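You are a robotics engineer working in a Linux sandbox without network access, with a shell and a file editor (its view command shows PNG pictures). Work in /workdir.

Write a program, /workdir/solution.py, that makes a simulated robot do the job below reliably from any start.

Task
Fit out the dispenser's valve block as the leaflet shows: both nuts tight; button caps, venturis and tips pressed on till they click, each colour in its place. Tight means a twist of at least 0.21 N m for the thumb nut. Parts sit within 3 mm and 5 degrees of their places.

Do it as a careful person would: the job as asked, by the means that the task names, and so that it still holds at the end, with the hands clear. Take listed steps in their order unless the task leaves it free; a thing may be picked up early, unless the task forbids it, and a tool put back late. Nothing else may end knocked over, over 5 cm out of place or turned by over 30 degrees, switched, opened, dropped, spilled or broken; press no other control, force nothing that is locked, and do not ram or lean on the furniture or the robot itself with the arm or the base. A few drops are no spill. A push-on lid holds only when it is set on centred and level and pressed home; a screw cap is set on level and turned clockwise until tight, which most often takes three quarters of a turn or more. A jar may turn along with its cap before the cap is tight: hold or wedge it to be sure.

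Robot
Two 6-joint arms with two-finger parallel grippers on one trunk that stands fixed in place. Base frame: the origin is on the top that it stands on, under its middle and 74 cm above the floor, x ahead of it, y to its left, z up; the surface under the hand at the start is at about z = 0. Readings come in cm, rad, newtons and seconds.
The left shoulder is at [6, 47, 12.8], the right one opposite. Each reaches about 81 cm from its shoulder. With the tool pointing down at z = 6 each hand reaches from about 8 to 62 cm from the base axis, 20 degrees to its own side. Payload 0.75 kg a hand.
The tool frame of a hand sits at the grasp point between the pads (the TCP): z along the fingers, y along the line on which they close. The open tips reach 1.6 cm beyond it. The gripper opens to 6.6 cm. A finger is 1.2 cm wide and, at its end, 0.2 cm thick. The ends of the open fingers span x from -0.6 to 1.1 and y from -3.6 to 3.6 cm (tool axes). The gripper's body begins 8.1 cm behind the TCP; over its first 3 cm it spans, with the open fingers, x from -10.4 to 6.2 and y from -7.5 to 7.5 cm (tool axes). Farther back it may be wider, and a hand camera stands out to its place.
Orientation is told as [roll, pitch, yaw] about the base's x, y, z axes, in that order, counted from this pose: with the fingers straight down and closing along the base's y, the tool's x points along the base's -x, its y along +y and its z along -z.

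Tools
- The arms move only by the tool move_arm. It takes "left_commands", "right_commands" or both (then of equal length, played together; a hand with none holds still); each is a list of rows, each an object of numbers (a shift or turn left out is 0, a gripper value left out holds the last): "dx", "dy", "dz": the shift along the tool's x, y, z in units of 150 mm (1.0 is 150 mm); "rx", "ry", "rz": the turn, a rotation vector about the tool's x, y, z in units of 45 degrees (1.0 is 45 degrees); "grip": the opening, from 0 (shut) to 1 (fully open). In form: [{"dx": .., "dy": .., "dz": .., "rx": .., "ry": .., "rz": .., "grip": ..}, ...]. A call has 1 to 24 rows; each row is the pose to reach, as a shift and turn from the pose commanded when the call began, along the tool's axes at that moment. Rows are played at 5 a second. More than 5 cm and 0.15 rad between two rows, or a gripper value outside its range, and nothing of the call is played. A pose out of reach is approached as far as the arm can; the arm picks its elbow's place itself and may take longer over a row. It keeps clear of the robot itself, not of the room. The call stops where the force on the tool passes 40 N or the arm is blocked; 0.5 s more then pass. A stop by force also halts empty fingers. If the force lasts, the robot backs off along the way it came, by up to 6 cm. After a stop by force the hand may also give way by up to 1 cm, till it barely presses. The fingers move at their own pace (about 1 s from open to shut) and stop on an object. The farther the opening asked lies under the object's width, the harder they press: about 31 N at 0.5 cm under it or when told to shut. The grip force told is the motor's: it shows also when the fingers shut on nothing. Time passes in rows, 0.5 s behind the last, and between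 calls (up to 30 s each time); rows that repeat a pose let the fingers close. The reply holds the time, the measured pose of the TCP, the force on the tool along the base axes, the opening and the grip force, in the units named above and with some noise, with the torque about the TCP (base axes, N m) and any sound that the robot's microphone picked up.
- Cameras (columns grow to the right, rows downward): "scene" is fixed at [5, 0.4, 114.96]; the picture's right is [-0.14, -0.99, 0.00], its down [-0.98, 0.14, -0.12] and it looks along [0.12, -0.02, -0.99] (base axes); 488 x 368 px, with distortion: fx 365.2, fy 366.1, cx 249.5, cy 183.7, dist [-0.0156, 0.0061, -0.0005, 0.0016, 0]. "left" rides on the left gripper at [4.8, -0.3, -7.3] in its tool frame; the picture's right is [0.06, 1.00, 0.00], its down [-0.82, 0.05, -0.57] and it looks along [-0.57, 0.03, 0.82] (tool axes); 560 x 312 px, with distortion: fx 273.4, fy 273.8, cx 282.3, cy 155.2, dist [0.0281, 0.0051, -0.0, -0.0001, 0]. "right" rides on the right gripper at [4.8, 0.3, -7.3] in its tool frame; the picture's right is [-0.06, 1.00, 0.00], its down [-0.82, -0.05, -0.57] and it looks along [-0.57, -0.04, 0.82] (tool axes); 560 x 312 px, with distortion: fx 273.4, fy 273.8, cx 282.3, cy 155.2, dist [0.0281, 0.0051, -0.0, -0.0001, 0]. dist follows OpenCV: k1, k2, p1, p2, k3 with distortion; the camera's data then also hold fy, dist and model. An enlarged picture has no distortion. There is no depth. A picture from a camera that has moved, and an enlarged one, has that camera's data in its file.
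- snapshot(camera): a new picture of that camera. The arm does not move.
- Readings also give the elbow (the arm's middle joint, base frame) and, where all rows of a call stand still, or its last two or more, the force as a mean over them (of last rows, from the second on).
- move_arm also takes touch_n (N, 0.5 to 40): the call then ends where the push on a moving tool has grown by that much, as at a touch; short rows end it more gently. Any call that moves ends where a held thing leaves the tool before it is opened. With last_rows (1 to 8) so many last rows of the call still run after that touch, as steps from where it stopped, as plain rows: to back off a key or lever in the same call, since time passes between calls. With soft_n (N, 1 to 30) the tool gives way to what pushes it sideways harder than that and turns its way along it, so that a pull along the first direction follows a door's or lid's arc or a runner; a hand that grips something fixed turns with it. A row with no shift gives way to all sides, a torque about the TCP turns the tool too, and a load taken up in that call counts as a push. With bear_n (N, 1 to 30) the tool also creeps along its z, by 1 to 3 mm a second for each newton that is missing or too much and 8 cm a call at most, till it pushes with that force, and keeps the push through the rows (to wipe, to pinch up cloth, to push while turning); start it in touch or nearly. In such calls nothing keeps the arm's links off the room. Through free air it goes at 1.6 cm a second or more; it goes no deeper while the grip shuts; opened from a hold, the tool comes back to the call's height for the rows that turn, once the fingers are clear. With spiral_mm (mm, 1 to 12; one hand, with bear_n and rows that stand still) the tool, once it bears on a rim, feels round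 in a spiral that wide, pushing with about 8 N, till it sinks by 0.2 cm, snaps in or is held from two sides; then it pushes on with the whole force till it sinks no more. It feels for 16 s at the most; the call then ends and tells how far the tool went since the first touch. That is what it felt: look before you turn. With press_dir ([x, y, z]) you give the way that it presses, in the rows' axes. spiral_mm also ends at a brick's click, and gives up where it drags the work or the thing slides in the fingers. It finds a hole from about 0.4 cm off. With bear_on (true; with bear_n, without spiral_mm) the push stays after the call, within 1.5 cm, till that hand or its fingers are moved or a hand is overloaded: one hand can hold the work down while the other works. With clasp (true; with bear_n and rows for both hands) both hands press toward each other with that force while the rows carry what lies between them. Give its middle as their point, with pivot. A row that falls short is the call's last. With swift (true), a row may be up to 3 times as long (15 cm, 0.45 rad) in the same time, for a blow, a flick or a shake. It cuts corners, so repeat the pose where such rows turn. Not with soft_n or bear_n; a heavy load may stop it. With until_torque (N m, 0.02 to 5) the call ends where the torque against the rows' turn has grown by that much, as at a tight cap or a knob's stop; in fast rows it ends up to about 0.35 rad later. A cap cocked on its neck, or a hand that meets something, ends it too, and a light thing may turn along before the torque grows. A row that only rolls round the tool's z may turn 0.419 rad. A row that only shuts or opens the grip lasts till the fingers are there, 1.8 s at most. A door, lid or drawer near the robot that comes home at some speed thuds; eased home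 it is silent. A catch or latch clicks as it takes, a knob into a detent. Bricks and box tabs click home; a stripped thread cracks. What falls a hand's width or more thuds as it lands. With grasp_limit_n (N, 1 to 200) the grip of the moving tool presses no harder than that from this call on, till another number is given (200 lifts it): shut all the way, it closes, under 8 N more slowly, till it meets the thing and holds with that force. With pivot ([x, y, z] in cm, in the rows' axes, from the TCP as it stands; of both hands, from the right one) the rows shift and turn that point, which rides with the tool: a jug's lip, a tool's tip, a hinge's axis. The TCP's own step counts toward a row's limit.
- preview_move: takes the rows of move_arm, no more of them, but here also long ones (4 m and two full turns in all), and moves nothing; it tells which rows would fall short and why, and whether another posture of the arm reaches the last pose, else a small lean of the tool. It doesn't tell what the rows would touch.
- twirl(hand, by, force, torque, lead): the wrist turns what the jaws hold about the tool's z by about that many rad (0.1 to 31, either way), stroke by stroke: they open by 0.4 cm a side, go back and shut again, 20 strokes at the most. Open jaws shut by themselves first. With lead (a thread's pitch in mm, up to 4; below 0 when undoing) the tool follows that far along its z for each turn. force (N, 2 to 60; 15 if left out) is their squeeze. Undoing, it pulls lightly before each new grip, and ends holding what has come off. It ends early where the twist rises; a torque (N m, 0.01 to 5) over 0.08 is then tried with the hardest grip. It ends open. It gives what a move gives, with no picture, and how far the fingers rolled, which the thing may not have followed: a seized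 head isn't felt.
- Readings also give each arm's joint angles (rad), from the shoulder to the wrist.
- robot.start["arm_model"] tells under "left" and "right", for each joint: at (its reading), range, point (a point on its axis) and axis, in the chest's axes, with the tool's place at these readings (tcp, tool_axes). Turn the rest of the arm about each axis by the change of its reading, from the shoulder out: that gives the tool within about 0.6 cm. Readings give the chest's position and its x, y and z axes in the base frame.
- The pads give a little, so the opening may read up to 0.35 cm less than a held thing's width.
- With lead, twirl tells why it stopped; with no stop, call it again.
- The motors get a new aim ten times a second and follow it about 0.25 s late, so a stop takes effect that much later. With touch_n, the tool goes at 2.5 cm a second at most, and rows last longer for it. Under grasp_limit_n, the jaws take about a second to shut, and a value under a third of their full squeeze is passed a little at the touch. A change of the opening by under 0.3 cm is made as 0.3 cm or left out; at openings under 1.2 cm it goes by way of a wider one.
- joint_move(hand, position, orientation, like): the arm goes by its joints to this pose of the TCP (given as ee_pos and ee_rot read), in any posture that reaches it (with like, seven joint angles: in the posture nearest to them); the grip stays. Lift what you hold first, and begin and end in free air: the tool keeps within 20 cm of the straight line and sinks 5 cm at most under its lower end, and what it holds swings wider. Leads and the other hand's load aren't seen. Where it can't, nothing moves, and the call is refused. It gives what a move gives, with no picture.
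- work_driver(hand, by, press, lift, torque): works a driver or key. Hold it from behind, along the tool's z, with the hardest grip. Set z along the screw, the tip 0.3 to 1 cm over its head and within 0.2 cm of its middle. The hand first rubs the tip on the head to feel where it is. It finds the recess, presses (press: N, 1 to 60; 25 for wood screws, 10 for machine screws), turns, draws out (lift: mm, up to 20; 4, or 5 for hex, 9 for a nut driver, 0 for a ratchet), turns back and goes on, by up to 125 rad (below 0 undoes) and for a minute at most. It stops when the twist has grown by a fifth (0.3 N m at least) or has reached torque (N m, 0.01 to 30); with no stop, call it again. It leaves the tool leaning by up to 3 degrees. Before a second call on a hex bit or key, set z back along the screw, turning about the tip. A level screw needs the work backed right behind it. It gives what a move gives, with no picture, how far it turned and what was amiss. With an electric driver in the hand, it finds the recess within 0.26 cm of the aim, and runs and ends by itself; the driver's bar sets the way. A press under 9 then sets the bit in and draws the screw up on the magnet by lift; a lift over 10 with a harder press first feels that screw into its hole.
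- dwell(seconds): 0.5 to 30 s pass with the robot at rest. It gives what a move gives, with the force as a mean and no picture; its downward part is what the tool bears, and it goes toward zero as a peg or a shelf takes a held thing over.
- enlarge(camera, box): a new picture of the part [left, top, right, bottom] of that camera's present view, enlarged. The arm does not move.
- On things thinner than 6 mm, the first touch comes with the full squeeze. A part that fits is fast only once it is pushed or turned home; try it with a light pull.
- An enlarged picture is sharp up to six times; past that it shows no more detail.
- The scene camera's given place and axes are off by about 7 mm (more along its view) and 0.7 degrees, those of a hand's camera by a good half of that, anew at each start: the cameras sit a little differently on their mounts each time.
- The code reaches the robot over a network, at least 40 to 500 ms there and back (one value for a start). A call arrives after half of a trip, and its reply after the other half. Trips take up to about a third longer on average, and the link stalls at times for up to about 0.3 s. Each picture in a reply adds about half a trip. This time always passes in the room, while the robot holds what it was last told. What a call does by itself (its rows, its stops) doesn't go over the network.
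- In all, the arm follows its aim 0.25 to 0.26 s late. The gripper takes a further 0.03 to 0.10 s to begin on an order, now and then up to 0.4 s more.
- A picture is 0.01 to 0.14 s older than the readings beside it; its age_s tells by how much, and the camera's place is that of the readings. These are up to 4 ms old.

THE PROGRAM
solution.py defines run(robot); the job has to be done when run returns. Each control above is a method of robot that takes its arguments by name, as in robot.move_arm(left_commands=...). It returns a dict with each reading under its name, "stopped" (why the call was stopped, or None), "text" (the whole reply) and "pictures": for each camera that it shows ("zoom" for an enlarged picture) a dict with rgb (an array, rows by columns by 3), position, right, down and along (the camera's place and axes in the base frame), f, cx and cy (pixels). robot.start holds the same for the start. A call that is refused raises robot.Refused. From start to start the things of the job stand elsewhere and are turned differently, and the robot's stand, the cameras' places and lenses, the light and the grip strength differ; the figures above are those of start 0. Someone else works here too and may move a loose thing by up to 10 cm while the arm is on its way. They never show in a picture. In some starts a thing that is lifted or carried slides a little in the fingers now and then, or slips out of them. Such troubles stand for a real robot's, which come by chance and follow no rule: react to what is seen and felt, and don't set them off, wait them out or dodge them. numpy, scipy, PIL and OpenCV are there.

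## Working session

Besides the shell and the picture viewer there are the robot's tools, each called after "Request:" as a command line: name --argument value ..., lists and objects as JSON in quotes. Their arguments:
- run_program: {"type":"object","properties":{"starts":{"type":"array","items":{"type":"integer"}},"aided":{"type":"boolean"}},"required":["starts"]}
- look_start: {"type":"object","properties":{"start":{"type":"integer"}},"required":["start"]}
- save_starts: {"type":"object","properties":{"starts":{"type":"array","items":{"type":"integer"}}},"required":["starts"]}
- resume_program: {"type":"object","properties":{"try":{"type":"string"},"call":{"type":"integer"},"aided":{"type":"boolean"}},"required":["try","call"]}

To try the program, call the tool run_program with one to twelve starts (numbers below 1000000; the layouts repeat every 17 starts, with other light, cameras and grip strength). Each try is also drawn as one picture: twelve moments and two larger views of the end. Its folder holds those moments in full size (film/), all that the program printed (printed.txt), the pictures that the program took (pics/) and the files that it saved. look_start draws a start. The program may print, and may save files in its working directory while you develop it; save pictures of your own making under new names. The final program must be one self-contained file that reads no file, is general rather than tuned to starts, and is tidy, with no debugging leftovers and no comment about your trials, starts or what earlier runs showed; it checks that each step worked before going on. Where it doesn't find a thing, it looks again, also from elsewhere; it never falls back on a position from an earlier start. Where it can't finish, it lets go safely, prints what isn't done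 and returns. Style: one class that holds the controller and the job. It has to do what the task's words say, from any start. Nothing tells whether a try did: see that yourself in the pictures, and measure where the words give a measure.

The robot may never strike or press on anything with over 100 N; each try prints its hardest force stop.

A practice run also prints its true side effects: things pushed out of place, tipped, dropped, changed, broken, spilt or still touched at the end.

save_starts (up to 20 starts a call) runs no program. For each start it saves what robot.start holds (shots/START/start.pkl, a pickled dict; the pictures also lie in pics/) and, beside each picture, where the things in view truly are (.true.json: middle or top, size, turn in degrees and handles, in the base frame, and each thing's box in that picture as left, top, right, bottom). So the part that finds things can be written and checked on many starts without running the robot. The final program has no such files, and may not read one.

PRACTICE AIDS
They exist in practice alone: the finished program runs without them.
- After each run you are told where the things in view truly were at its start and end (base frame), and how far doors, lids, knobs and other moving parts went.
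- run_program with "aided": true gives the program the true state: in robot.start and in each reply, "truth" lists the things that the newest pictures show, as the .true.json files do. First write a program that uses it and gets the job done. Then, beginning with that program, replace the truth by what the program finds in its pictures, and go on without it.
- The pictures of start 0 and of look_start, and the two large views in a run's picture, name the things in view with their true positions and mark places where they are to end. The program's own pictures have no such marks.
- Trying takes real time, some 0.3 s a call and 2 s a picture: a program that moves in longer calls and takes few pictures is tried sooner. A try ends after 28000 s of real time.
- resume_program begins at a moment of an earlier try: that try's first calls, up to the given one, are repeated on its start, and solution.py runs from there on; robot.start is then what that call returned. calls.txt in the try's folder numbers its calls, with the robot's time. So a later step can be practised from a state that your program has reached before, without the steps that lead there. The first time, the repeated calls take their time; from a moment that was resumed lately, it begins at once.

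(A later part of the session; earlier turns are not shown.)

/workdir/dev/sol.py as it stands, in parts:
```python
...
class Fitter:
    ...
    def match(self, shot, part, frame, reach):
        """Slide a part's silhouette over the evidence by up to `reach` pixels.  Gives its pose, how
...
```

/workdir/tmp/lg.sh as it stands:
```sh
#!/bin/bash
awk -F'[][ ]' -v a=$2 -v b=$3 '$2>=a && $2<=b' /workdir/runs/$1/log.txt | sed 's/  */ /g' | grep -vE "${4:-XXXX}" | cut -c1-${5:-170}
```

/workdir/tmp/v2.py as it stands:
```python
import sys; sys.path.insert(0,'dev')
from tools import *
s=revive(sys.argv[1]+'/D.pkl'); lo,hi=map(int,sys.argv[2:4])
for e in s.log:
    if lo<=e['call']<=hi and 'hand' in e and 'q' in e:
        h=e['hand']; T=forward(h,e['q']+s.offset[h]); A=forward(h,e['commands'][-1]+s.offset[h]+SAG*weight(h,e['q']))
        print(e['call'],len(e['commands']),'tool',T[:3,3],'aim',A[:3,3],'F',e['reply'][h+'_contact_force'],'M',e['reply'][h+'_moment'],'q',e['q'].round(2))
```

View /workdir/tmp/a.png

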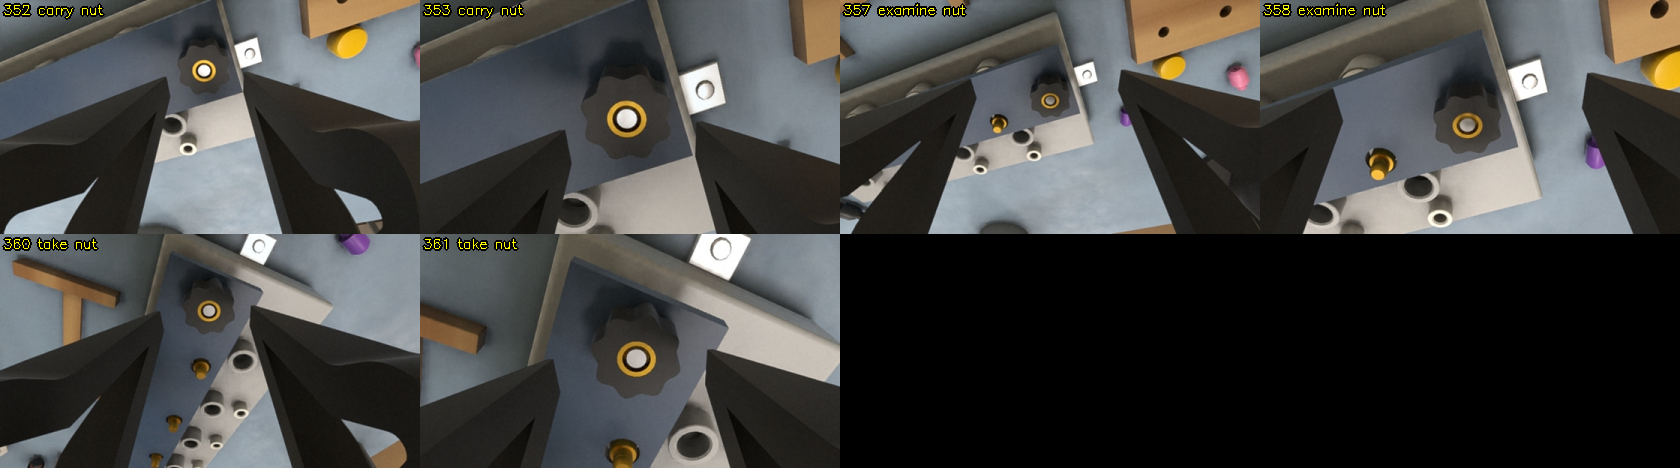

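```bash
cd /workdir && python - <<'E'
import re,glob,numpy as np,collections
np.set_printoptions(linewidth=200,suppress=True,precision=2)
T=[];S=collections.defaultdict(list);P=[];H=collections.defaultdict(list);I=[]
for d in sorted(glob.glob('runs/03[34]*')):
    kind=''
    for l in open(d+'/log.txt'):
        m=re.match(r'\[(\d+) (\d+)\] +(.*)',l)
        if not m: continue
        t=m[3]; v=re.findall(r'\[([^\]]*)\]',t)
        if t.startswith('PLAN'): kind=t.split()[1].split('/')[0]; z=float(v[0].split()[2])
        if t.startswith('take held') and kind!='plate':
            sc=list(map(float,v[0].split(','))); dz=float(v[1].split()[2]); T.append((len(sc),max(sc),dz))
            if len(sc)>1 or abs(dz)>0.2: print(d[-7:],m[1],kind,z,sc,v[1])
        if t.startswith('on seat'): S[kind].append((float(t.split()[2]),float(t.split()[4])))
        if t.startswith('put loose'): P.append((float(v[0]),*map(float,v[1].split())))
T=np.array(T); print(len(T),'dz pct',np.percentile(T[:,2],[0,1,10,50,90,99,100]))
for k,v in S.items(): v=np.array(v); print(k,len(v),'score',np.percentile(v[:,0],[0,2,10,50]),'rise',np.percentile(v[:,1],[0,10,50,90,98,100]))
P=np.array(P); print('put',len(P),np.percentile(P[:,0],[0,2,5,10,50]),np.percentile(P[:,3],[0,2,10,50,90,98,100]))
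E
```

```text
_start2 503 cap 0.9 [0.76, 0.62, 0.65] -0.01  0.01 -0.  
_start3 625 nut 2.4 [0.82, 0.82, 0.82] -0.01  0.01 -0.06
_start3 719 cap 0.8 [0.74, 0.58, 0.71]  0.02 -0.01 -0.05
_start4 342 nut 2.6 [0.8, 0.86] 0.19 0.1  0.18
_start4 436 cap 0.9 [0.76, 0.75, 0.66] 0.04 0.03 0.06
_start4 474 cap 0.9 [0.79, 0.7, 0.59] 0.03 0.13 0.04
_start4 506 cap 2.7 [0.72, 0.74, 0.76]  0.04 -0.03  0.08
_start4 631 venturi 3.0 [0.82, 0.74, 0.74] -0.04 -0.02  0.01
_start4 859 tip 0.8 [0.46, 0.86] -0.05  0.1   0.33
_start4 876 tip 1.5 [0.81, 0.8, 0.77] -0.01 -0.09  0.01
_start4 903 tip 0.7 [0.77, 0.84] -0.07 -0.    0.26
_start5 509 cap 0.8 [0.46, 0.65, 0.38] -0.06 -0.04  0.36
start10 467 cap 0.8 [0.8, 0.43, 0.87]  0.03  0.11 -0.34
start10 500 cap 0.7 [0.91]  0.02  0.13 -0.25
start10 556 cap 0.7 [0.82, 0.79, 0.8] -0.01  0.04 -0.01
start10 625 venturi 1.7 [0.28, 0.2, 0.7] -0.13 -0.12 -0.46
start10 863 tip 0.7 [0.46, 0.42, 0.89] -0.05  0.11 -0.26
start10 946 tip 1.4 [0.82, 0.68, 0.91] -0.13  0.2  -0.26
start11 631 cap 1.1 [0.93] -0.04  0.14  0.23
start11 795 venturi 2.9 [0.81, 0.78, 0.8] -0.02 -0.03  0.  
start11 932 tip 1.5 [0.51, 0.73, 0.48]  0.02 -0.1   0.43
start11 951 tip 0.8 [0.8, 0.37, 0.71] -0.13 -0.01 -0.02
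start11 977 tip 1.2 [0.65, 0.57, 0.74]  0.03 -0.15 -0.25
start11 1071 tip 1.0 [0.72, 0.29, 0.88] -0.08  0.15 -0.27
start11 1139 tip 1.6 [0.82, 0.84, 0.77] -0.11  0.05  0.  
start12 478 cap 0.8 [0.77, 0.68, 0.76] -0.01  0.06 -0.04
start12 698 venturi 1.1 [0.59, 0.57, 0.46] 0. 0. 0.
start12 814 venturi 1.1 [0.81, 0.64, 0.44] -0.02 -0.01  0.04
start12 904 tip 1.4 [0.75, 0.74, 0.83]  0.06  0.05 -0.29
start13 470 nut 0.6 [0.78, 0.8, 0.79]  0.02  0.01 -0.04
start13 599 cap 0.8 [0.81, 0.72, 0.79] -0.04 -0.02 -0.04
start13 666 cap 2.6 [0.69, 0.7, 0.72] -0.01 -0.03  0.01
start14 122 strainer 1.2 [0.81, 0.6, 0.79]  0.04 -0.07 -0.09
start14 365 nut 8.4 [0.91] -0.22 -0.   -0.24
start14 1316 nut 0.6 [0.81, 0.82, 0.79] -0.04  0.02 -0.01
start16 582 venturi 1.2 [0.87] -0.07  0.08  0.24
start16 638 venturi 1.4 [0.91] -0.03 -0.03  0.22
start16 675 venturi 1.3 [0.92]  0.19 -0.15  0.25
start16 939 tip 1.9 [0.71, 0.58, 0.84] -0.06 -0.04 -0.32
start17 208 strainer 5.8 [0.93]  0.03  0.   -0.22
start17 507 cap 0.8 [0.82, 0.74, 0.77] -0.02  0.01  0.  
start17 536 cap 0.8 [0.81, 0.69, 0.76] -0.    0.03 -0.06
start24 531 cap 0.7 [0.72, 0.7, 0.73] -0.   -0.03 -0.01
start25 444 cap 0.9 [0.79, 0.74, 0.69] -0.15 -0.03  0.04
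start25 466 cap 0.9 [0.81, 0.73, 0.74]  0.09 -0.02 -0.03
start25 525 cap 2.7 [0.8, 0.79, 0.6] 0.01 0.06 0.03
start25 633 venturi 3.1 [0.78, 0.73, 0.76] -0.05  0.22  0.01
start25 661 venturi 1.3 [0.87] 0.03 0.01 0.27
start25 756 tip 0.8 [0.82, 0.88] -0.09 -0.02  0.24
start32 392 nut 1.3 [0.6, 0.51, 0.66] -0.21 -0.01 -0.34
start32 425 nut 1.3 [0.39, 0.61, 0.32] 0. 0. 0.
start32 571 cap 1.4 [0.72, 0.57, 0.76]  0.03 -0.17 -0.11
start32 590 cap 0.9 [0.77, 0.72, 0.58] -0.1   0.09  0.01
start32 703 venturi 3.0 [0.75, 0.59, 0.77] -0.1   0.02 -0.08
start32 782 venturi 2.9 [0.78, 0.69, 0.81]  0.   -0.04 -0.04
start32 816 venturi 1.3 [0.79, 0.63, 0.44]  0.01 -0.03  0.13
start32 832 venturi 3.0 [0.73, 0.66, 0.74] -0.03 -0.03 -0.04
start32 900 venturi 2.9 [0.81, 0.81, 0.6] -0.01  0.02 -0.02
start32 1009 tip 1.5 [0.78, 0.7, 0.82]  0.06 -0.05 -0.03
_start9 531 cap 0.8 [0.79, 0.71, 0.78] -0.    0.06 -0.03
554 dz pct [-0.46 -0.26 -0.07 -0.    0.08  0.24  0.43]
strainer 69 score [0.68 0.72 0.92 0.96] rise [-0.01  0.07  0.1   0.13  0.24  0.55]
plate 17 score [0.83 0.84 0.88 0.91] rise [0.01 0.03 0.07 0.14 0.16 0.16]
nut 34 score [0.34 0.65 0.82 0.86] rise [-0.19 -0.15 -0.08 -0.    0.14  0.34]
cap 63 score [0.69 0.73 0.77 0.84] rise [-0.18 -0.03  0.03  0.12  0.27  0.52]
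venturi 60 score [0.63 0.64 0.74 0.79] rise [0.08 0.16 0.22 0.3  0.33 0.36]
tip 59 score [0.64 0.66 0.75 0.85] rise [-0.23 -0.08  0.01  0.15  0.23  0.61]
put 263 [0.14 0.34 0.41 0.5  0.9 ] [-0.33 -0.28 -0.16  0.    0.17  0.33  0.63]
```

```bash
cd /workdir && python dev/brief.py '034_start9' '034_start1[0-36]' '034_start2[05]' '034_start32' | cut -c1-140
```

```text
== 034_start9
114  surveyed 2 True 20
334 nut/black take loose [0.19, 0.19, 0.19] [0. 0. 0.] w 4.0 0.0 [2.8, 0.7, -0.9]
337  revise - ['nut/black[ 34.1 -28.3 2.5]^:0.75'] + []
337  identify False nut/black[ 34.1 -28.3 2.5]^:0.75 [0. 0. 0.] [0.26, 0.2]
626 venturi/black in hand [0.53, 0.47, 0.49, 0.44, 0.51, 0.59, 0.5, 0.6, 0.42, 0.51] [ 0.02 -0.22 0.01] [ 1.54 -0.1 -0.16] w 2.16
755  revise - ['tip/teal[ 22.3 -36.6 0.8]L30:0.86'] + ['tip/teal[ 28.8 -30.8 0.8]L75:0.79']
755  identify False tip/teal[ 22.3 -36.6 0.8]L30:0.86 [0. 0. 0.] [0.14]
823  identify False strainer/pale[42.8 -4.3 1.2]L150:0.61 [0. 0. 0.] [0.35, 0.3, 0.2]
823  identify False strainer/pale[ 39.6 -11.8 1.2]L-45:0.51 [0. 0. 0.] [0.42, 0.3, 0.2]
1051  END real 1003 done 19 {'take': 36, 'put': 16, 'exam': 24, 'stir': 8}
== 034_start10
143  revise - ['strainer/pale[15.1 13.2 1.4]^:0.80'] + []
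143  identify False strainer/pale[15.1 13.2 1.4]^:0.80 [0. 0. 0.] [0.11]
143  SURVEY () {'place': array([15.09, 13.17, 1.35]), 'radius': 13}
206  revise - ['nut/black[27.8 27.3 0.8]v:0.55'] + []
356  revise - ['nut/black[ 44.5 -39.3 0.8]^:0.58'] + ['nut/black[ 44.4 -38.9 2.6]v:0.75', 'nut/black[ 43.1 -38.7 0.8]v:0.73']
356  identify False nut/black[ 44.5 -39.3 0.8]^:0.58 [0. 0. 0.] [0.85, 0.7, 0.5]
453  identify False cap/green[ 50.7 -46.7 0.9]^:0.88 [0. 0. 0.] [0.55, 0.5, 0.4]
456  identify False cap/green[ 50.7 -46.7 0.9]^:0.88 [0. 0. 0.] [0.59, 0.5, 0.4]
487  identify False cap/blue[ 49.7 -38.4 0.9]^:0.87 [0. 0. 0.] [0.58, 0.5, 0.4]
487  identify False nut/black[ 44.6 -39. 2.5]^:0.73 [0. 0. 0.] [0.17, 0.1]
490  identify False cap/blue[ 49.7 -38.7 0.9]^:0.87 [0. 0. 0.] [0.58, 0.5, 0.4]
714  identify False venturi/black[44.6 22.8 1.1]L-90:0.57 [0. 0. 0.] [0.51, 0.4]
783  revise - ['venturi/black[14.6 0.4 1.2]L-45:0.82'] + ['venturi/black[15. 0.7 1.1]L-45:0.87']
921  identify False tip/teal[ 50.3 -30. 0.7]L-111:0.85 [0. 0. 0.] [0.67, 0.6, 0.5]
924  identify False nut/black[ 47.1 -34.2 1.3]L165:0.53 [0. 0. 0.] [0.57, 0.5, 0.4]
1293  END real 1113 done 19 {'take': 50, 'put': 31, 'exam': 29, 'stir': 4}
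== 034_start11
372 nut/black take loose [0.85] [ 0.07 -0.17 0.03] w 3.97 0.0 [0.0, 0.5, -0.4]
579 cap/green take loose [0.94] [ 0.03 -0.2 0.07] w 3.9 0.1 [0.5, -0.6, -1.4]
595 cap/green take loose [0.93] [ 0.08 -0.12 -0.08] w 3.9 0.0 [0.0, -0.5, -2.1]
716  revise - ['strainer/pale[28.6 17.4 3.2]^:0.66'] + []
881 tip/pink take loose [0.9] [ 0.09 -0.03 0.07] w 2.82 0.1 [0.0, -0.2, -1.5]
919 tip/pink take loose [0.93] [-0.04 -0.05 0.01] w 2.78 0.0 [0.4, -0.3, -1.9]
922  identify False tip/pink[ 13.9 -26.3 1.5]^:0.86 [0. 0. 0.] [0.93, 0.6, 0.5]
936 tip/pink in hand [0.61, 0.59, 0.46, 0.51, 0.49, 0.5, 0.48, 0.48, 0.47, 0.39] [-0.04 0.01 -0.02] [0.47 0.79 0.47] w 1.34
955 tip/pink in hand [0.61, 0.74, 0.4, 0.35, 0.64, 0.74, 0.64, 0.46, 0.65, 0.26] [0.03 0. 0.01] [ 0.21 -7.49 0.26] w 1.34
955 tip/pink put held False [0.26] [-0.4 0.78 -0.75]
980 tip/pink in hand [0.56, 0.55, 0.44, 0.48, 0.52, 0.49, 0.43, 0.46, 0.42, 0.43] [0.02 0.16 0.01] [ 0.25 0.21 -0.14] w 1.34
993 tip/pink enter False 0.03
997 tip/pink in hand [0.47, 0.53, 0.53, 0.51, 0.58, 0.69, 0.62, 0.58, 0.42, 0.61] [-0.23 0.01 -0.11] [ 0.2 -20.08 -0.04] w 1.34
1007 tip/pink in hand [0.59, 0.6, 0.55, 0.5, 0.59, 0.56, 0.66, 0.53, 0.48, 0.62] [ 0.01 -0.01 0. ] [ 0.11 -0.22 -0.01] w 1.34
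1014 tip/pink enter False 0.13
1018 tip/pink in hand [0.65, 0.65, 0.65, 0.46, 0.58, 0.57, 0.61, 0.59, 0.48, 0.4] [-0.02 -0.02 -0.01] [-0.16 0.12 0.02] w 1.34
1021 tip/pink in hand [0.63, 0.65, 0.46, 0.5, 0.65, 0.6, 0.61, 0.5, 0.46, 0.57] [-0. 0.01 -0. ] [ 0.12 0.19 -0. ] w 1.34
1028 tip/pink enter False 0.1
1309  END real 1174 done 19 {'take': 44, 'put': 21, 'exam': 26, 'stir': 6}
== 034_start12
201  revise - ['strainer/pale[14.5 20.4 1.4]^:0.76'] + []
201  identify False strainer/pale[14.5 20.4 1.4]^:0.76 [0. 0. 0.] [0.16, 0.1]
201  SURVEY () {'place': array([14.46, 20.37, 1.36]), 'radius': 13}
502  identify False strainer/pale[ 41.4 -11.6 1.3]^:0.68 [0. 0. 0.] [0.28, 0.2, 0.1]
674 venturi/black TEXT move_arm stopped in row 21 (left hand): the held thing left the tool; the commanded pose is now the measured one stop
674 venturi/black NOTE travel failed left [14.39 8.39 4.43] [15.72 11.68 7.51]
674 venturi/black put held False [0.92] [ 9.42 26.23 -1.68]
674  SURVEY () {'place': array([15.72, 11.68, 7.51]), 'radius': 15}
1070 tip/orange TEXT move_arm stopped in row 6 (left hand): the held thing left the tool; the commanded pose is now the measured one stopped
1070 tip/orange NOTE travel failed left [20.97 24.56 3.56] [20.88 24.65 3.6 ]
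1070 tip/orange put held False [0.95] [ 23.93 -15.95 -0.79]
1070  SURVEY () {'place': array([20.88, 24.65, 3.6 ]), 'radius': 15}
1083  identify False venturi/black[27.8 26.2 1.1]L-90:0.58 [0. 0. 0.] [0.5, 0.4]
1125  END real 1082 done 19 {'take': 39, 'put': 20, 'exam': 23, 'stir': 3}
== 034_start13
121  surveyed 2 True 22
215  identify False strainer/pale[ -1.8 -64.6 1.4]^:0.65 [0. 0. 0.] [0.04]
218  identify False strainer/pale[ -2.5 -65. 1.4]^:0.65 [0. 0. 0.] [0.13, 0.0]
374  revise - ['nut/black[ 47.2 -28.7 0.8]^:0.81'] + []
374  identify False nut/black[ 47.2 -28.7 0.8]^:0.81 [0. 0. 0.] [0.08, 0.0]
378  identify False nut/black[ 73.1 -28.9 0.8]^:0.71 [0. 0. 0.] [0.37, 0.3]
381  identify False nut/black[ 73.1 -28.9 0.8]^:0.71 [0. 0. 0.] [0.38, 0.3, 0.2]
384  identify False nut/black[ 73.1 -28.9 0.8]^:0.71 [0. 0. 0.] [0.39, 0.3]
388  revise - ['nut/black[31.9 15.1 1.3]L90:0.64'] + []
388  identify False nut/black[31.9 15.1 1.3]L90:0.64 [0. 0. 0.] [0.31]
388  SURVEY () {'place': array([31.86, 15.11, 1.35]), 'radius': 13}
396  SURVEY (32, 0.1) {}
808  revise - ['venturi/black[26.8 24.7 1.1]L75:0.46'] + []
1134  END real 1122 done 19 {'take': 33, 'put': 14, 'exam': 30, 'stir': 5}
== 034_start16
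107  surveyed 2 True 20
164  revise - ['strainer/pale[19.4 41.4 1.4]^:0.67'] + []
164  identify False strainer/pale[19.4 41.4 1.4]^:0.67 [0. 0. 0.] [0.05]
164  SURVEY () {'place': array([19.37, 41.38, 1.35]), 'radius': 13}
1032  END real 987 [ done 19 {'take': 33, 'put': 14, 'exam': 20, 'stir': 5}
== 034_start20
884  identify False strainer/pale[41.2 -3.7 1.2]L-150:0.55 [0. 0. 0.] [0.25, 0.1]
988  identify False strainer/pale[ 49. -37.4 1.3]^:0.65 [0. 0. 0.] [0.2, 0.1]
1036  END real 962 [ done 19 {'take': 36, 'put': 17, 'exam': 20, 'stir': 5}
== 034_start25
334  revise - ['nut/black[ 20.9 -51.9 0.8]^:0.74'] + []
335 nut/black TEXT move_arm None right hand out of reach, approached as far as the arm can: row 10 (row 10: the arm would meet the robot's b
335 nut/black NOTE travel failed right [ 20.91 -52.13 4.49] [ 21.04 -52.16 9.46]
335 nut/black take loose [] [0. 0. 0.] w 3.39 0.2 [0.9, -0.2, 1.1]
485 cap/yellow TEXT move_arm None right hand out of reach, approached as far as the arm can: row 18 (row 18: the arm would meet the robot's 
485 cap/yellow NOTE travel failed right [ 14.71 -35.79 4.19] [ 14.76 -35.85 4.67]
485 cap/yellow take loose [] [0. 0. 0.] w 3.86 0.1 [-0.1, 0.6, 1.6]
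488 cap/yellow TEXT move_arm None right hand out of reach, approached as far as the arm can: row 1 (row 1: the arm would meet the robot's bo
488 cap/yellow NOTE travel failed right [ 14.5 -35.75 4.3 ] [ 14.76 -35.98 7.44]
488 cap/yellow take loose [] [0. 0. 0.] w 3.86 0.0 [1.6, 1.5, -0.7]
491 cap/yellow TEXT move_arm None right hand out of reach, approached as far as the arm can: row 4 (row 4: the arm would meet the robot's bo
491 cap/yellow NOTE travel failed right [ 14.91 -35.91 4.07] [ 14.8 -36.01 9.02]
491 cap/yellow take loose [] [0. 0. 0.] w 3.28 0.0 [-1.0, -0.4, 0.4]
606  revise - ['venturi/black[39.4 16.7 1.1]L-15:0.81'] + ['venturi/black[43.9 20.4 1.1]L75:0.81']
606  identify False venturi/black[39.4 16.7 1.1]L-15:0.81 [0. 0. 0.] [0.12, 0.0]
956  END real 927 [ done 19 {'take': 35, 'put': 12, 'exam': 21, 'stir': 2}
== 034_start32
255  revise - ['nut/black[ 39.2 -20. 0.8]^:0.80'] + []
255  identify False nut/black[ 39.2 -20. 0.8]^:0.80 [0. 0. 0.] [0.08, 0.0]
255  SURVEY () {'place': array([ 39.24, -20. , 0.75]), 'radius': 13}
282 nut/black enter False 1.22
295 nut/black enter False 1.22
429 nut/black in hand [0.91] [-0.12 -0.01 -0.07] [ 7. -0.15 -12.54] w 2.48
864 venturi/black TEXT move_arm stopped in row 15 (left hand): the held thing left the tool; the commanded pose is now the measured one stop
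864 venturi/black NOTE travel failed left [14.21 16.21 2.97] [14. 17.95 6.7 ]
864 venturi/black put held False [0.9] [ 0.52 8.48 -0.03]
864  SURVEY () {'place': array([14. , 17.95, 6.7 ]), 'radius': 15}
907 venturi/black in hand [0.69, 0.69, 0.4, 0.3, 0.4, 0.38, 0.41, 0.36, 0.34, 0.37] [-0. 0. -0.] [ 0.03 -0.15 -0.01] w 2.11
1106 tip/orange in hand [0.59, 0.55, 0.38, 0.35, 0.48, 0.32, 0.36, 0.42, 0.48, 0.3] [-0.15 0.09 -0.08] [ 0.27 -0.27 -0.13] w 1.36
1113 tip/orange in hand [0.54, 0.58, 0.39, 0.24, 0.51, 0.5, 0.48, 0.42, 0.46, 0.43] [-0. -0.04 -0. ] [ 1. -0.11 -0.58] w 1.36
1116 tip/orange in hand [0.56, 0.57, 0.39, 0.25, 0.47, 0.52, 0.37, 0.5, 0.44, 0.39] [-0.01 0.03 -0.01] [-0.35 -0.33 0.19] w 1.36
1127  END real 1039 done 19 {'take': 38, 'put': 19, 'exam': 21, 'stir': 7}
```

```bash
cd /workdir && grep -E "PLAN|put (loose|held)" runs/034_start10/log.txt | sed 's/  */ /g; s/open.*put/put/; s/ [0-9.]*s$//' | awk -F'[][ ]' '$2>590' | cut -c1-125 | head -64
```

```text
[596 1002] put loose False [0.37] [ 0.15 -0.02 -0. ]
[600 1010] PLAN venturi/black[14.6 3.5 1. ]L45:0.86 left 6.0 30 put 30 [12.02 -7.98 1.13] [0.71 0.71 0. ] None
[617 1030] put loose True [0.52] [-0.12 -0.12 0.55]
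[617 1030] PLAN venturi/black[13.9 -6.1 1.7]L44:0.86 right 3.4 37 put 52 [ 16. -26. 0.] [0. 0. 1.] None
[635 1066] put loose True [0.91] [ 0. -0.01 -0.07]
[635 1066] PLAN venturi/black[ 16. -26. 2.7]^:0.86 right 0.1 8 put 7 [ 27.33 -16.05 3.89] [0. 0. 1.] 3
[665 1104] PLAN venturi/black[56.9 30.9 0.9]L-73:0.85 left 4.7 7 put 8 [20. 15.2 1.13] [0. 1. 0.] None
[683 1132] put loose True [0.94] [ 0.39 -0.12 -0.07]
[683 1132] PLAN venturi/black[20.4 17.9 1.1]L90:0.85 left 2.8 52 put 38 [27.2 -2.85 3.89] [0. 0. 1.] 1
[714 1172] PLAN venturi/black[51.3 18.9 0.9]L-59:0.85 left 5.0 8 put 7 [20. 15.2 1.13] [0. 1. 0.] None
[732 1207] put loose False [0.51] [ 0.04 -0.18 0.03]
[735 1210] PLAN venturi/black[19.5 17.8 1. ]L90:0.85 left 3.0 52 put 38 [27.14 3.75 3.89] [0. 0. 1.] 0
[763 1252] PLAN venturi/black[18.7 35.8 1.1]L-129:0.82 left 7.6 15 put 30 [12.02 1.98 1.13] [ 0.71 -0.71 0. ] None
[779 1277] put loose False [0.27] [ 0.12 -0.12 0.11]
[783 1286] PLAN venturi/black[14.9 0.7 1.1]L-45:0.87 right 4.5 15 put 15 [ 44. -17.2 1.13] [-0. -1. 0.] None
[798 1306] put loose True [0.87] [-0.04 -0.19 -0.29]
[798 1306] PLAN venturi/black[ 44. -20.2 0.8]L-90:0.87 right 3.8 0 put 0 [ 44. -17.2 1.13] [-0. -1. 0.] None
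[814 1322] put loose True [0.88] [ 0.02 -0.23 -0.29]
[814 1322] PLAN venturi/black[ 44. -20.2 0.8]L-90:0.87 right 3.8 0 put 0 [ 44. -17.2 1.13] [-0. -1. 0.] None
[829 1337] put loose True [0.87] [ 0.05 -0.07 -0.22]
[829 1337] PLAN venturi/black[ 44.1 -20.1 0.9]L-91:0.87 right 2.4 53 put 38 [27.27 -9.45 3.89] [0. 0. 1.] 2
[856 1378] PLAN tip/purple[ 49.1 -26.4 0.7]L57:0.88 right 7.3 15 put 15 [ 12.94 -20.94 0.75] [ 0.71 -0.71 0. ] None
[874 1411] put loose True [0.91] [-0.01 0.02 -0.08]
[874 1411] PLAN tip/purple[ 14. -22. 0.7]L-45:0.88 right 3.3 37 put 52 [ 14. -22. 0.] [0. 0. 1.] None
[890 1435] put loose True [0.89] [ 0.05 -0. -0.11]
[890 1435] PLAN tip/purple[ 14. -22. 1.4]^:0.88 right 0.3 15 put 15 [23.9 -2.88 3.9 ] [0. 0. 1.] 1
[924 1479] PLAN tip/teal[ 50.2 -29.9 0.7]L-109:0.85 right 3.3 38 put 52 [ 18. -30. 0.] [0. 0. 1.] None
[940 1504] put loose True [0.86] [ 0.17 -0.1 -0.14]
[940 1504] PLAN tip/teal[ 18.2 -30.1 1.4]^:0.85 right 0.1 7 put 8 [23.97 -9.48 3.9 ] [0. 0. 1.] 2
[964 1532] PLAN tip/pink[ 26.9 -27.9 0.7]L127:0.85 right 4.9 15 put 15 [ 44. -18.5 0.75] [-0. -1. 0.] None
[982 1562] put loose True [0.96] [ 0.09 0.04 -0.2 ]
[982 1562] PLAN tip/pink[ 44.1 -20. 0.5]L-91:0.85 right 4.4 0 put 0 [ 44. -18.5 0.75] [-0. -1. 0.] None
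[998 1579] put loose True [0.95] [-0.03 0.14 -0.16]
[998 1579] PLAN tip/pink[ 44. -19.9 0.6]L-90:0.85 right 4.4 0 put 0 [ 44. -18.5 0.75] [-0. -1. 0.] None
[1013 1593] put loose True [0.96] [ 0.07 0.18 -0.19]
[1013 1593] PLAN tip/pink[ 44.1 -19.8 0.6]L-90:0.85 right 4.4 0 put 0 [ 44. -18.5 0.75] [-0. -1. 0.] None
[1028 1608] put loose True [0.95] [ 0.03 0.1 -0.21]
[1028 1608] PLAN tip/pink[ 44. -19.9 0.5]L-90:0.85 right 4.4 0 put 0 [ 44. -18.5 0.75] [-0. -1. 0.] None
[1043 1622] put loose True [0.96] [ 0.12 0.28 -0.15]
[1043 1622] PLAN tip/pink[ 44.1 -19.7 0.6]L-90:0.85 right 4.4 0 put 0 [ 44. -18.5 0.75] [-0. -1. 0.] None
[1063 1644] put loose True [0.95] [ 0.08 -0.05 -0.19]
[1063 1644] PLAN tip/pink[ 44.1 -20. 0.6]L-90:0.85 right 4.4 0 put 0 [ 44. -18.5 0.75] [-0. -1. 0.] None
[1078 1658] put loose True [0.97] [ 0.07 -0.03 -0.12]
[1078 1658] PLAN tip/pink[ 44.1 -20. 0.6]L-91:0.85 right 4.4 0 put 0 [ 44. -18.5 0.75] [-0. -1. 0.] None
[1096 1677] put loose True [0.95] [ 0.03 0.15 -0.16]
[1096 1677] PLAN tip/pink[ 44. -19.9 0.6]L-89:0.85 right 4.4 0 put 0 [ 44. -18.5 0.75] [-0. -1. 0.] None
[1111 1691] put loose True [0.94] [-0.26 -0.03 -0.22]
[1111 1691] PLAN tip/pink[ 43.7 -20. 0.5]L-90:0.85 right 4.4 0 put 0 [ 44. -18.5 0.75] [-0. -1. 0.] None
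[1127 1707] put loose True [0.95] [-0.11 -0.07 -0.24]
[1127 1707] PLAN tip/pink[ 43.9 -20.1 0.5]L-90:0.85 right 4.4 0 put 0 [ 44. -18.5 0.75] [-0. -1. 0.] None
[1142 1722] put loose True [0.95] [ 0.04 -0.04 -0.13]
[1142 1722] PLAN tip/pink[ 44. -20. 0.6]L-90:0.85 right 4.4 0 put 0 [ 44. -18.5 0.75] [-0. -1. 0.] None
[1157 1736] put loose True [0.96] [ 0.12 0.14 -0.14]
[1157 1736] PLAN tip/pink[ 44.1 -19.9 0.6]L-90:0.85 right 4.4 0 put 0 [ 44. -18.5 0.75] [-0. -1. 0.] None
[1172 1751] put loose True [0.97] [ 0.05 0.18 -0.17]
[1172 1751] PLAN tip/pink[ 44.1 -19.8 0.6]L-90:0.85 right 4.4 0 put 0 [ 44. -18.5 0.75] [-0. -1. 0.] None
[1187 1765] put loose True [0.95] [-0.19 -0.02 -0.1 ]
[1187 1765] PLAN tip/pink[ 43.8 -20. 0.7]L-91:0.85 right 3.0 37 put 52 [ 44. -20. 0.] [0. 0. 1.] None
[1204 1793] put loose True [0.85] [ 0.09 -0.11 -0.25]
[1204 1793] PLAN tip/pink[ 44.1 -20.1 1.2]^:0.85 right 0.1 0 put 0 [ 24.03 -16.08 3.9 ] [0. 0. 1.] 3
[1234 1836] PLAN tip/orange[ 35.3 -23.8 0.7]L4:0.83 right 7.6 30 put 30 [14.94 12.94 0.75] [0.71 0.71 0. ] None
[1249 1858] put loose False [0.39] [-0.12 0.44 0.63]
[1254 1869] PLAN tip/orange[16.4 14.4 0.7]L45:0.83 left 3.0 45 put 45 [20. 24. 0.] [0. 0. 1.] None
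[1271 1894] put loose True [0.94] [ 0.1 -0.13 -0.11]
```

```bash
cd /workdir && tmp/lg.sh 034_start11 566 600 'block' 150; python tmp/v2.py 034_start11 569 579 | sed 's/  */ /g'; grep learn runs/034_start11/log.txt; tmp/lg.sh 034_start32 262 300 'block|roll' 150
```

```text
[567 997] revise - [] + []
[567 997] identify True cap/green[ 40.8 -50.8 1.3]L-94:0.81 [-0.01 0.13 0.05] [0.96, 0.9, 0.7]
[567 997] PLAN cap/green[ 40.8 -50.8 1.3]L-94:0.81 right 1.7 52 open 3.9 way 0 turn 0 put 38 [30.68 -3.25 7.86] [0. 0. 1.] 1 0.1s
[577 1013] nudge 0.44->0.38 in 6
[579 1015] take loose [0.94] [ 0.03 -0.2 0.07] w 3.9 0.1 [0.5, -0.6, -1.4]
[579 1015] EXAMINE cap/green[ 40.9 -51. 1.4]L-94:0.81
[582 1018] revise - [] + []
[582 1018] identify True cap/green[ 40.8 -50.8 1.3]L-94:0.81 [-0.05 0.2 -0.08] [0.97, 0.7, 0.6]
[582 1018] PLAN cap/green[ 40.8 -50.8 1.3]L-94:0.81 right 3.1 45 open 3.9 way 0 turn 0 put 45 [ 20. -32. 0.] [0. 0. 1.] None 0.3s
[593 1040] nudge 0.25->0.29 in 6
[595 1042] take loose [0.93] [ 0.08 -0.12 -0.08] w 3.9 0.0 [0.0, -0.5, -2.1]
[595 1042] EXAMINE cap/green[ 40.9 -50.9 1.3]L-94:0.81
[598 1046] revise - [] + []
[598 1046] identify True cap/green[ 40.8 -51.1 1.3]L-94:0.81 [-0.08 -0.13 -0. ] [0.89, 0.7, 0.6]
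[598 1046] PLAN cap/green[ 40.8 -51.1 1.3]L-94:0.81 right 3.8 8 open 3.9 way 0 turn 0 put 8 [ 13.38 -23.38 1.3 ] [ 0.71 -0.71 0. ] None 0.3s
571 7 tool [ 41.244 -51.571 2.355] aim [ 40.874 -51.556 2.328] F [1.4, -0.2, -2.7] M [-0.02, 0.0, 0.02] q [-0.5 0.49 1.89 0.74 1.34 -2.41]
572 4 tool [ 41.215 -51.58 2.335] aim [ 40.846 -51.595 2.326] F [0.3, -0.9, -0.8] M [0.0, -0.03, -0.03] q [-0.5 0.49 1.89 0.74 1.34 -2.41]
573 4 tool [ 41.132 -51.642 2.322] aim [ 40.819 -51.634 2.325] F [1.2, -0.8, -1.0] M [0.0, 0.01, -0.01] q [-0.5 0.49 1.89 0.73 1.34 -2.41]
574 4 tool [ 41.143 -51.738 2.333] aim [ 40.81 -51.665 2.334] F [-0.6, -0.7, -2.0] M [-0.06, -0.05, -0.08] q [-0.51 0.49 1.9 0.74 1.34 -2.41]
575 4 tool [ 41.14 -51.755 2.382] aim [ 40.79 -51.691 2.337] F [0.3, -1.6, -1.0] M [-0.05, -0.04, -0.05] q [-0.51 0.49 1.89 0.73 1.34 -2.41]
576 4 tool [ 41.118 -51.771 2.371] aim [ 40.775 -51.716 2.342] F [-1.3, 0.4, -0.3] M [-0.02, -0.07, 0.0] q [-0.51 0.49 1.89 0.73 1.34 -2.41]
577 4 tool [ 41.19 -51.779 2.413] aim [ 40.77 -51.739 2.354] F [1.0, 0.0, 0.1] M [-0.01, -0.01, -0.02] q [-0.51 0.49 1.9 0.74 1.34 -2.41]
579 4 tool [ 41.006 -51.672 4.764] aim [ 40.771 -51.735 4.85 ] F [0.5, -0.6, -1.4] M [-0.05, 0.0, 0.02] q [-0.51 0.43 1.89 0.72 1.39 -2.35]
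[30 54] learn right True 11 [ 0.01 -0.36  0.61  3.83  1.22 -3.31] [29.33 -5.66  3.84  0.    0.    0.02]
[54 100] learn left True 22 [ 0.3   0.09  0.05  0.12 -0.56  1.67] [30.64 -6.55  3.94  0.    0.   -0.01]
[264 462] revise - [] + []
[264 462] identify True tip/teal[ 47.6 -22.2 0.7]L-46:0.85 [-0.06 -0.04 -0. ] [0.91, 0.7, 0.5]
[264 462] identify True nut/black[ 46. -18.7 0.8]^:0.82 [-0.11 0.13 0.01] [0.94, 0.6]
[264 462] PLAN nut/black[ 46. -18.7 0.8]^:0.82 right 0.1 0 open 4.0 way 0 turn 0 put 0 [ 31.75 -15.95 7.66] [0. 0. 1.] 1 0.1s
[270 471] take held [0.92] [ 0.07 0.08 -0.03] w 2.52 33.2 [0.1, 1.0, -0.5]
[273 475] in hand [0.94] [-0.01 -0. -0.01] [-0.14 0.28 0.1 ] w 2.52
[275 478] nudge 0.12->0.05 in 1
[277 478] in hand [0.93] [0. 0. 0.] [-0.05 0.07 -0.07] w 2.52
[279 486] STIR 0.19-> [0.09 0.13 0.19] [-0.9, -0.3, 2.6]
[281 493] STIR 0.19-> [0.12 0.17 0.17] [1.9, 3.2, 6.9]
[282 495] enter False 1.22
[283 497] PLAN nut/black[ 46.1 -18.6 0.7]^:0.82 right 0.0 put 0 [ 31.75 -15.95 7.66] [0. 0. 1.] 1 0.0s
[286 498] in hand [0.93] [ 0. -0. 0.] [-0.03 -0.01 0.03] w 2.52
[288 502] nudge 0.11->0.04 in 1
[290 502] in hand [0.93] [0. 0. 0.] [ 0.01 0.07 -0.22] w 2.52
[292 510] STIR 0.14-> [0.07 0.16 0.18] [1.9, 2.2, 6.3]
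[294 517] STIR 0.17-> [0.08 0.12 0.17] [0.9, 1.2, 6.8]
[295 519] enter False 1.22
[296 520] PLAN nut/black[ 46.1 -18.6 0.7]^:0.82 right 0.0 put 1 [ 31.75 -15.95 7.66] [0. 0. 1.] 1 0.0s
[299 522] in hand [0.93] [-0. -0. -0.] [-0.01 -0.11 0.06] w 2.52
```

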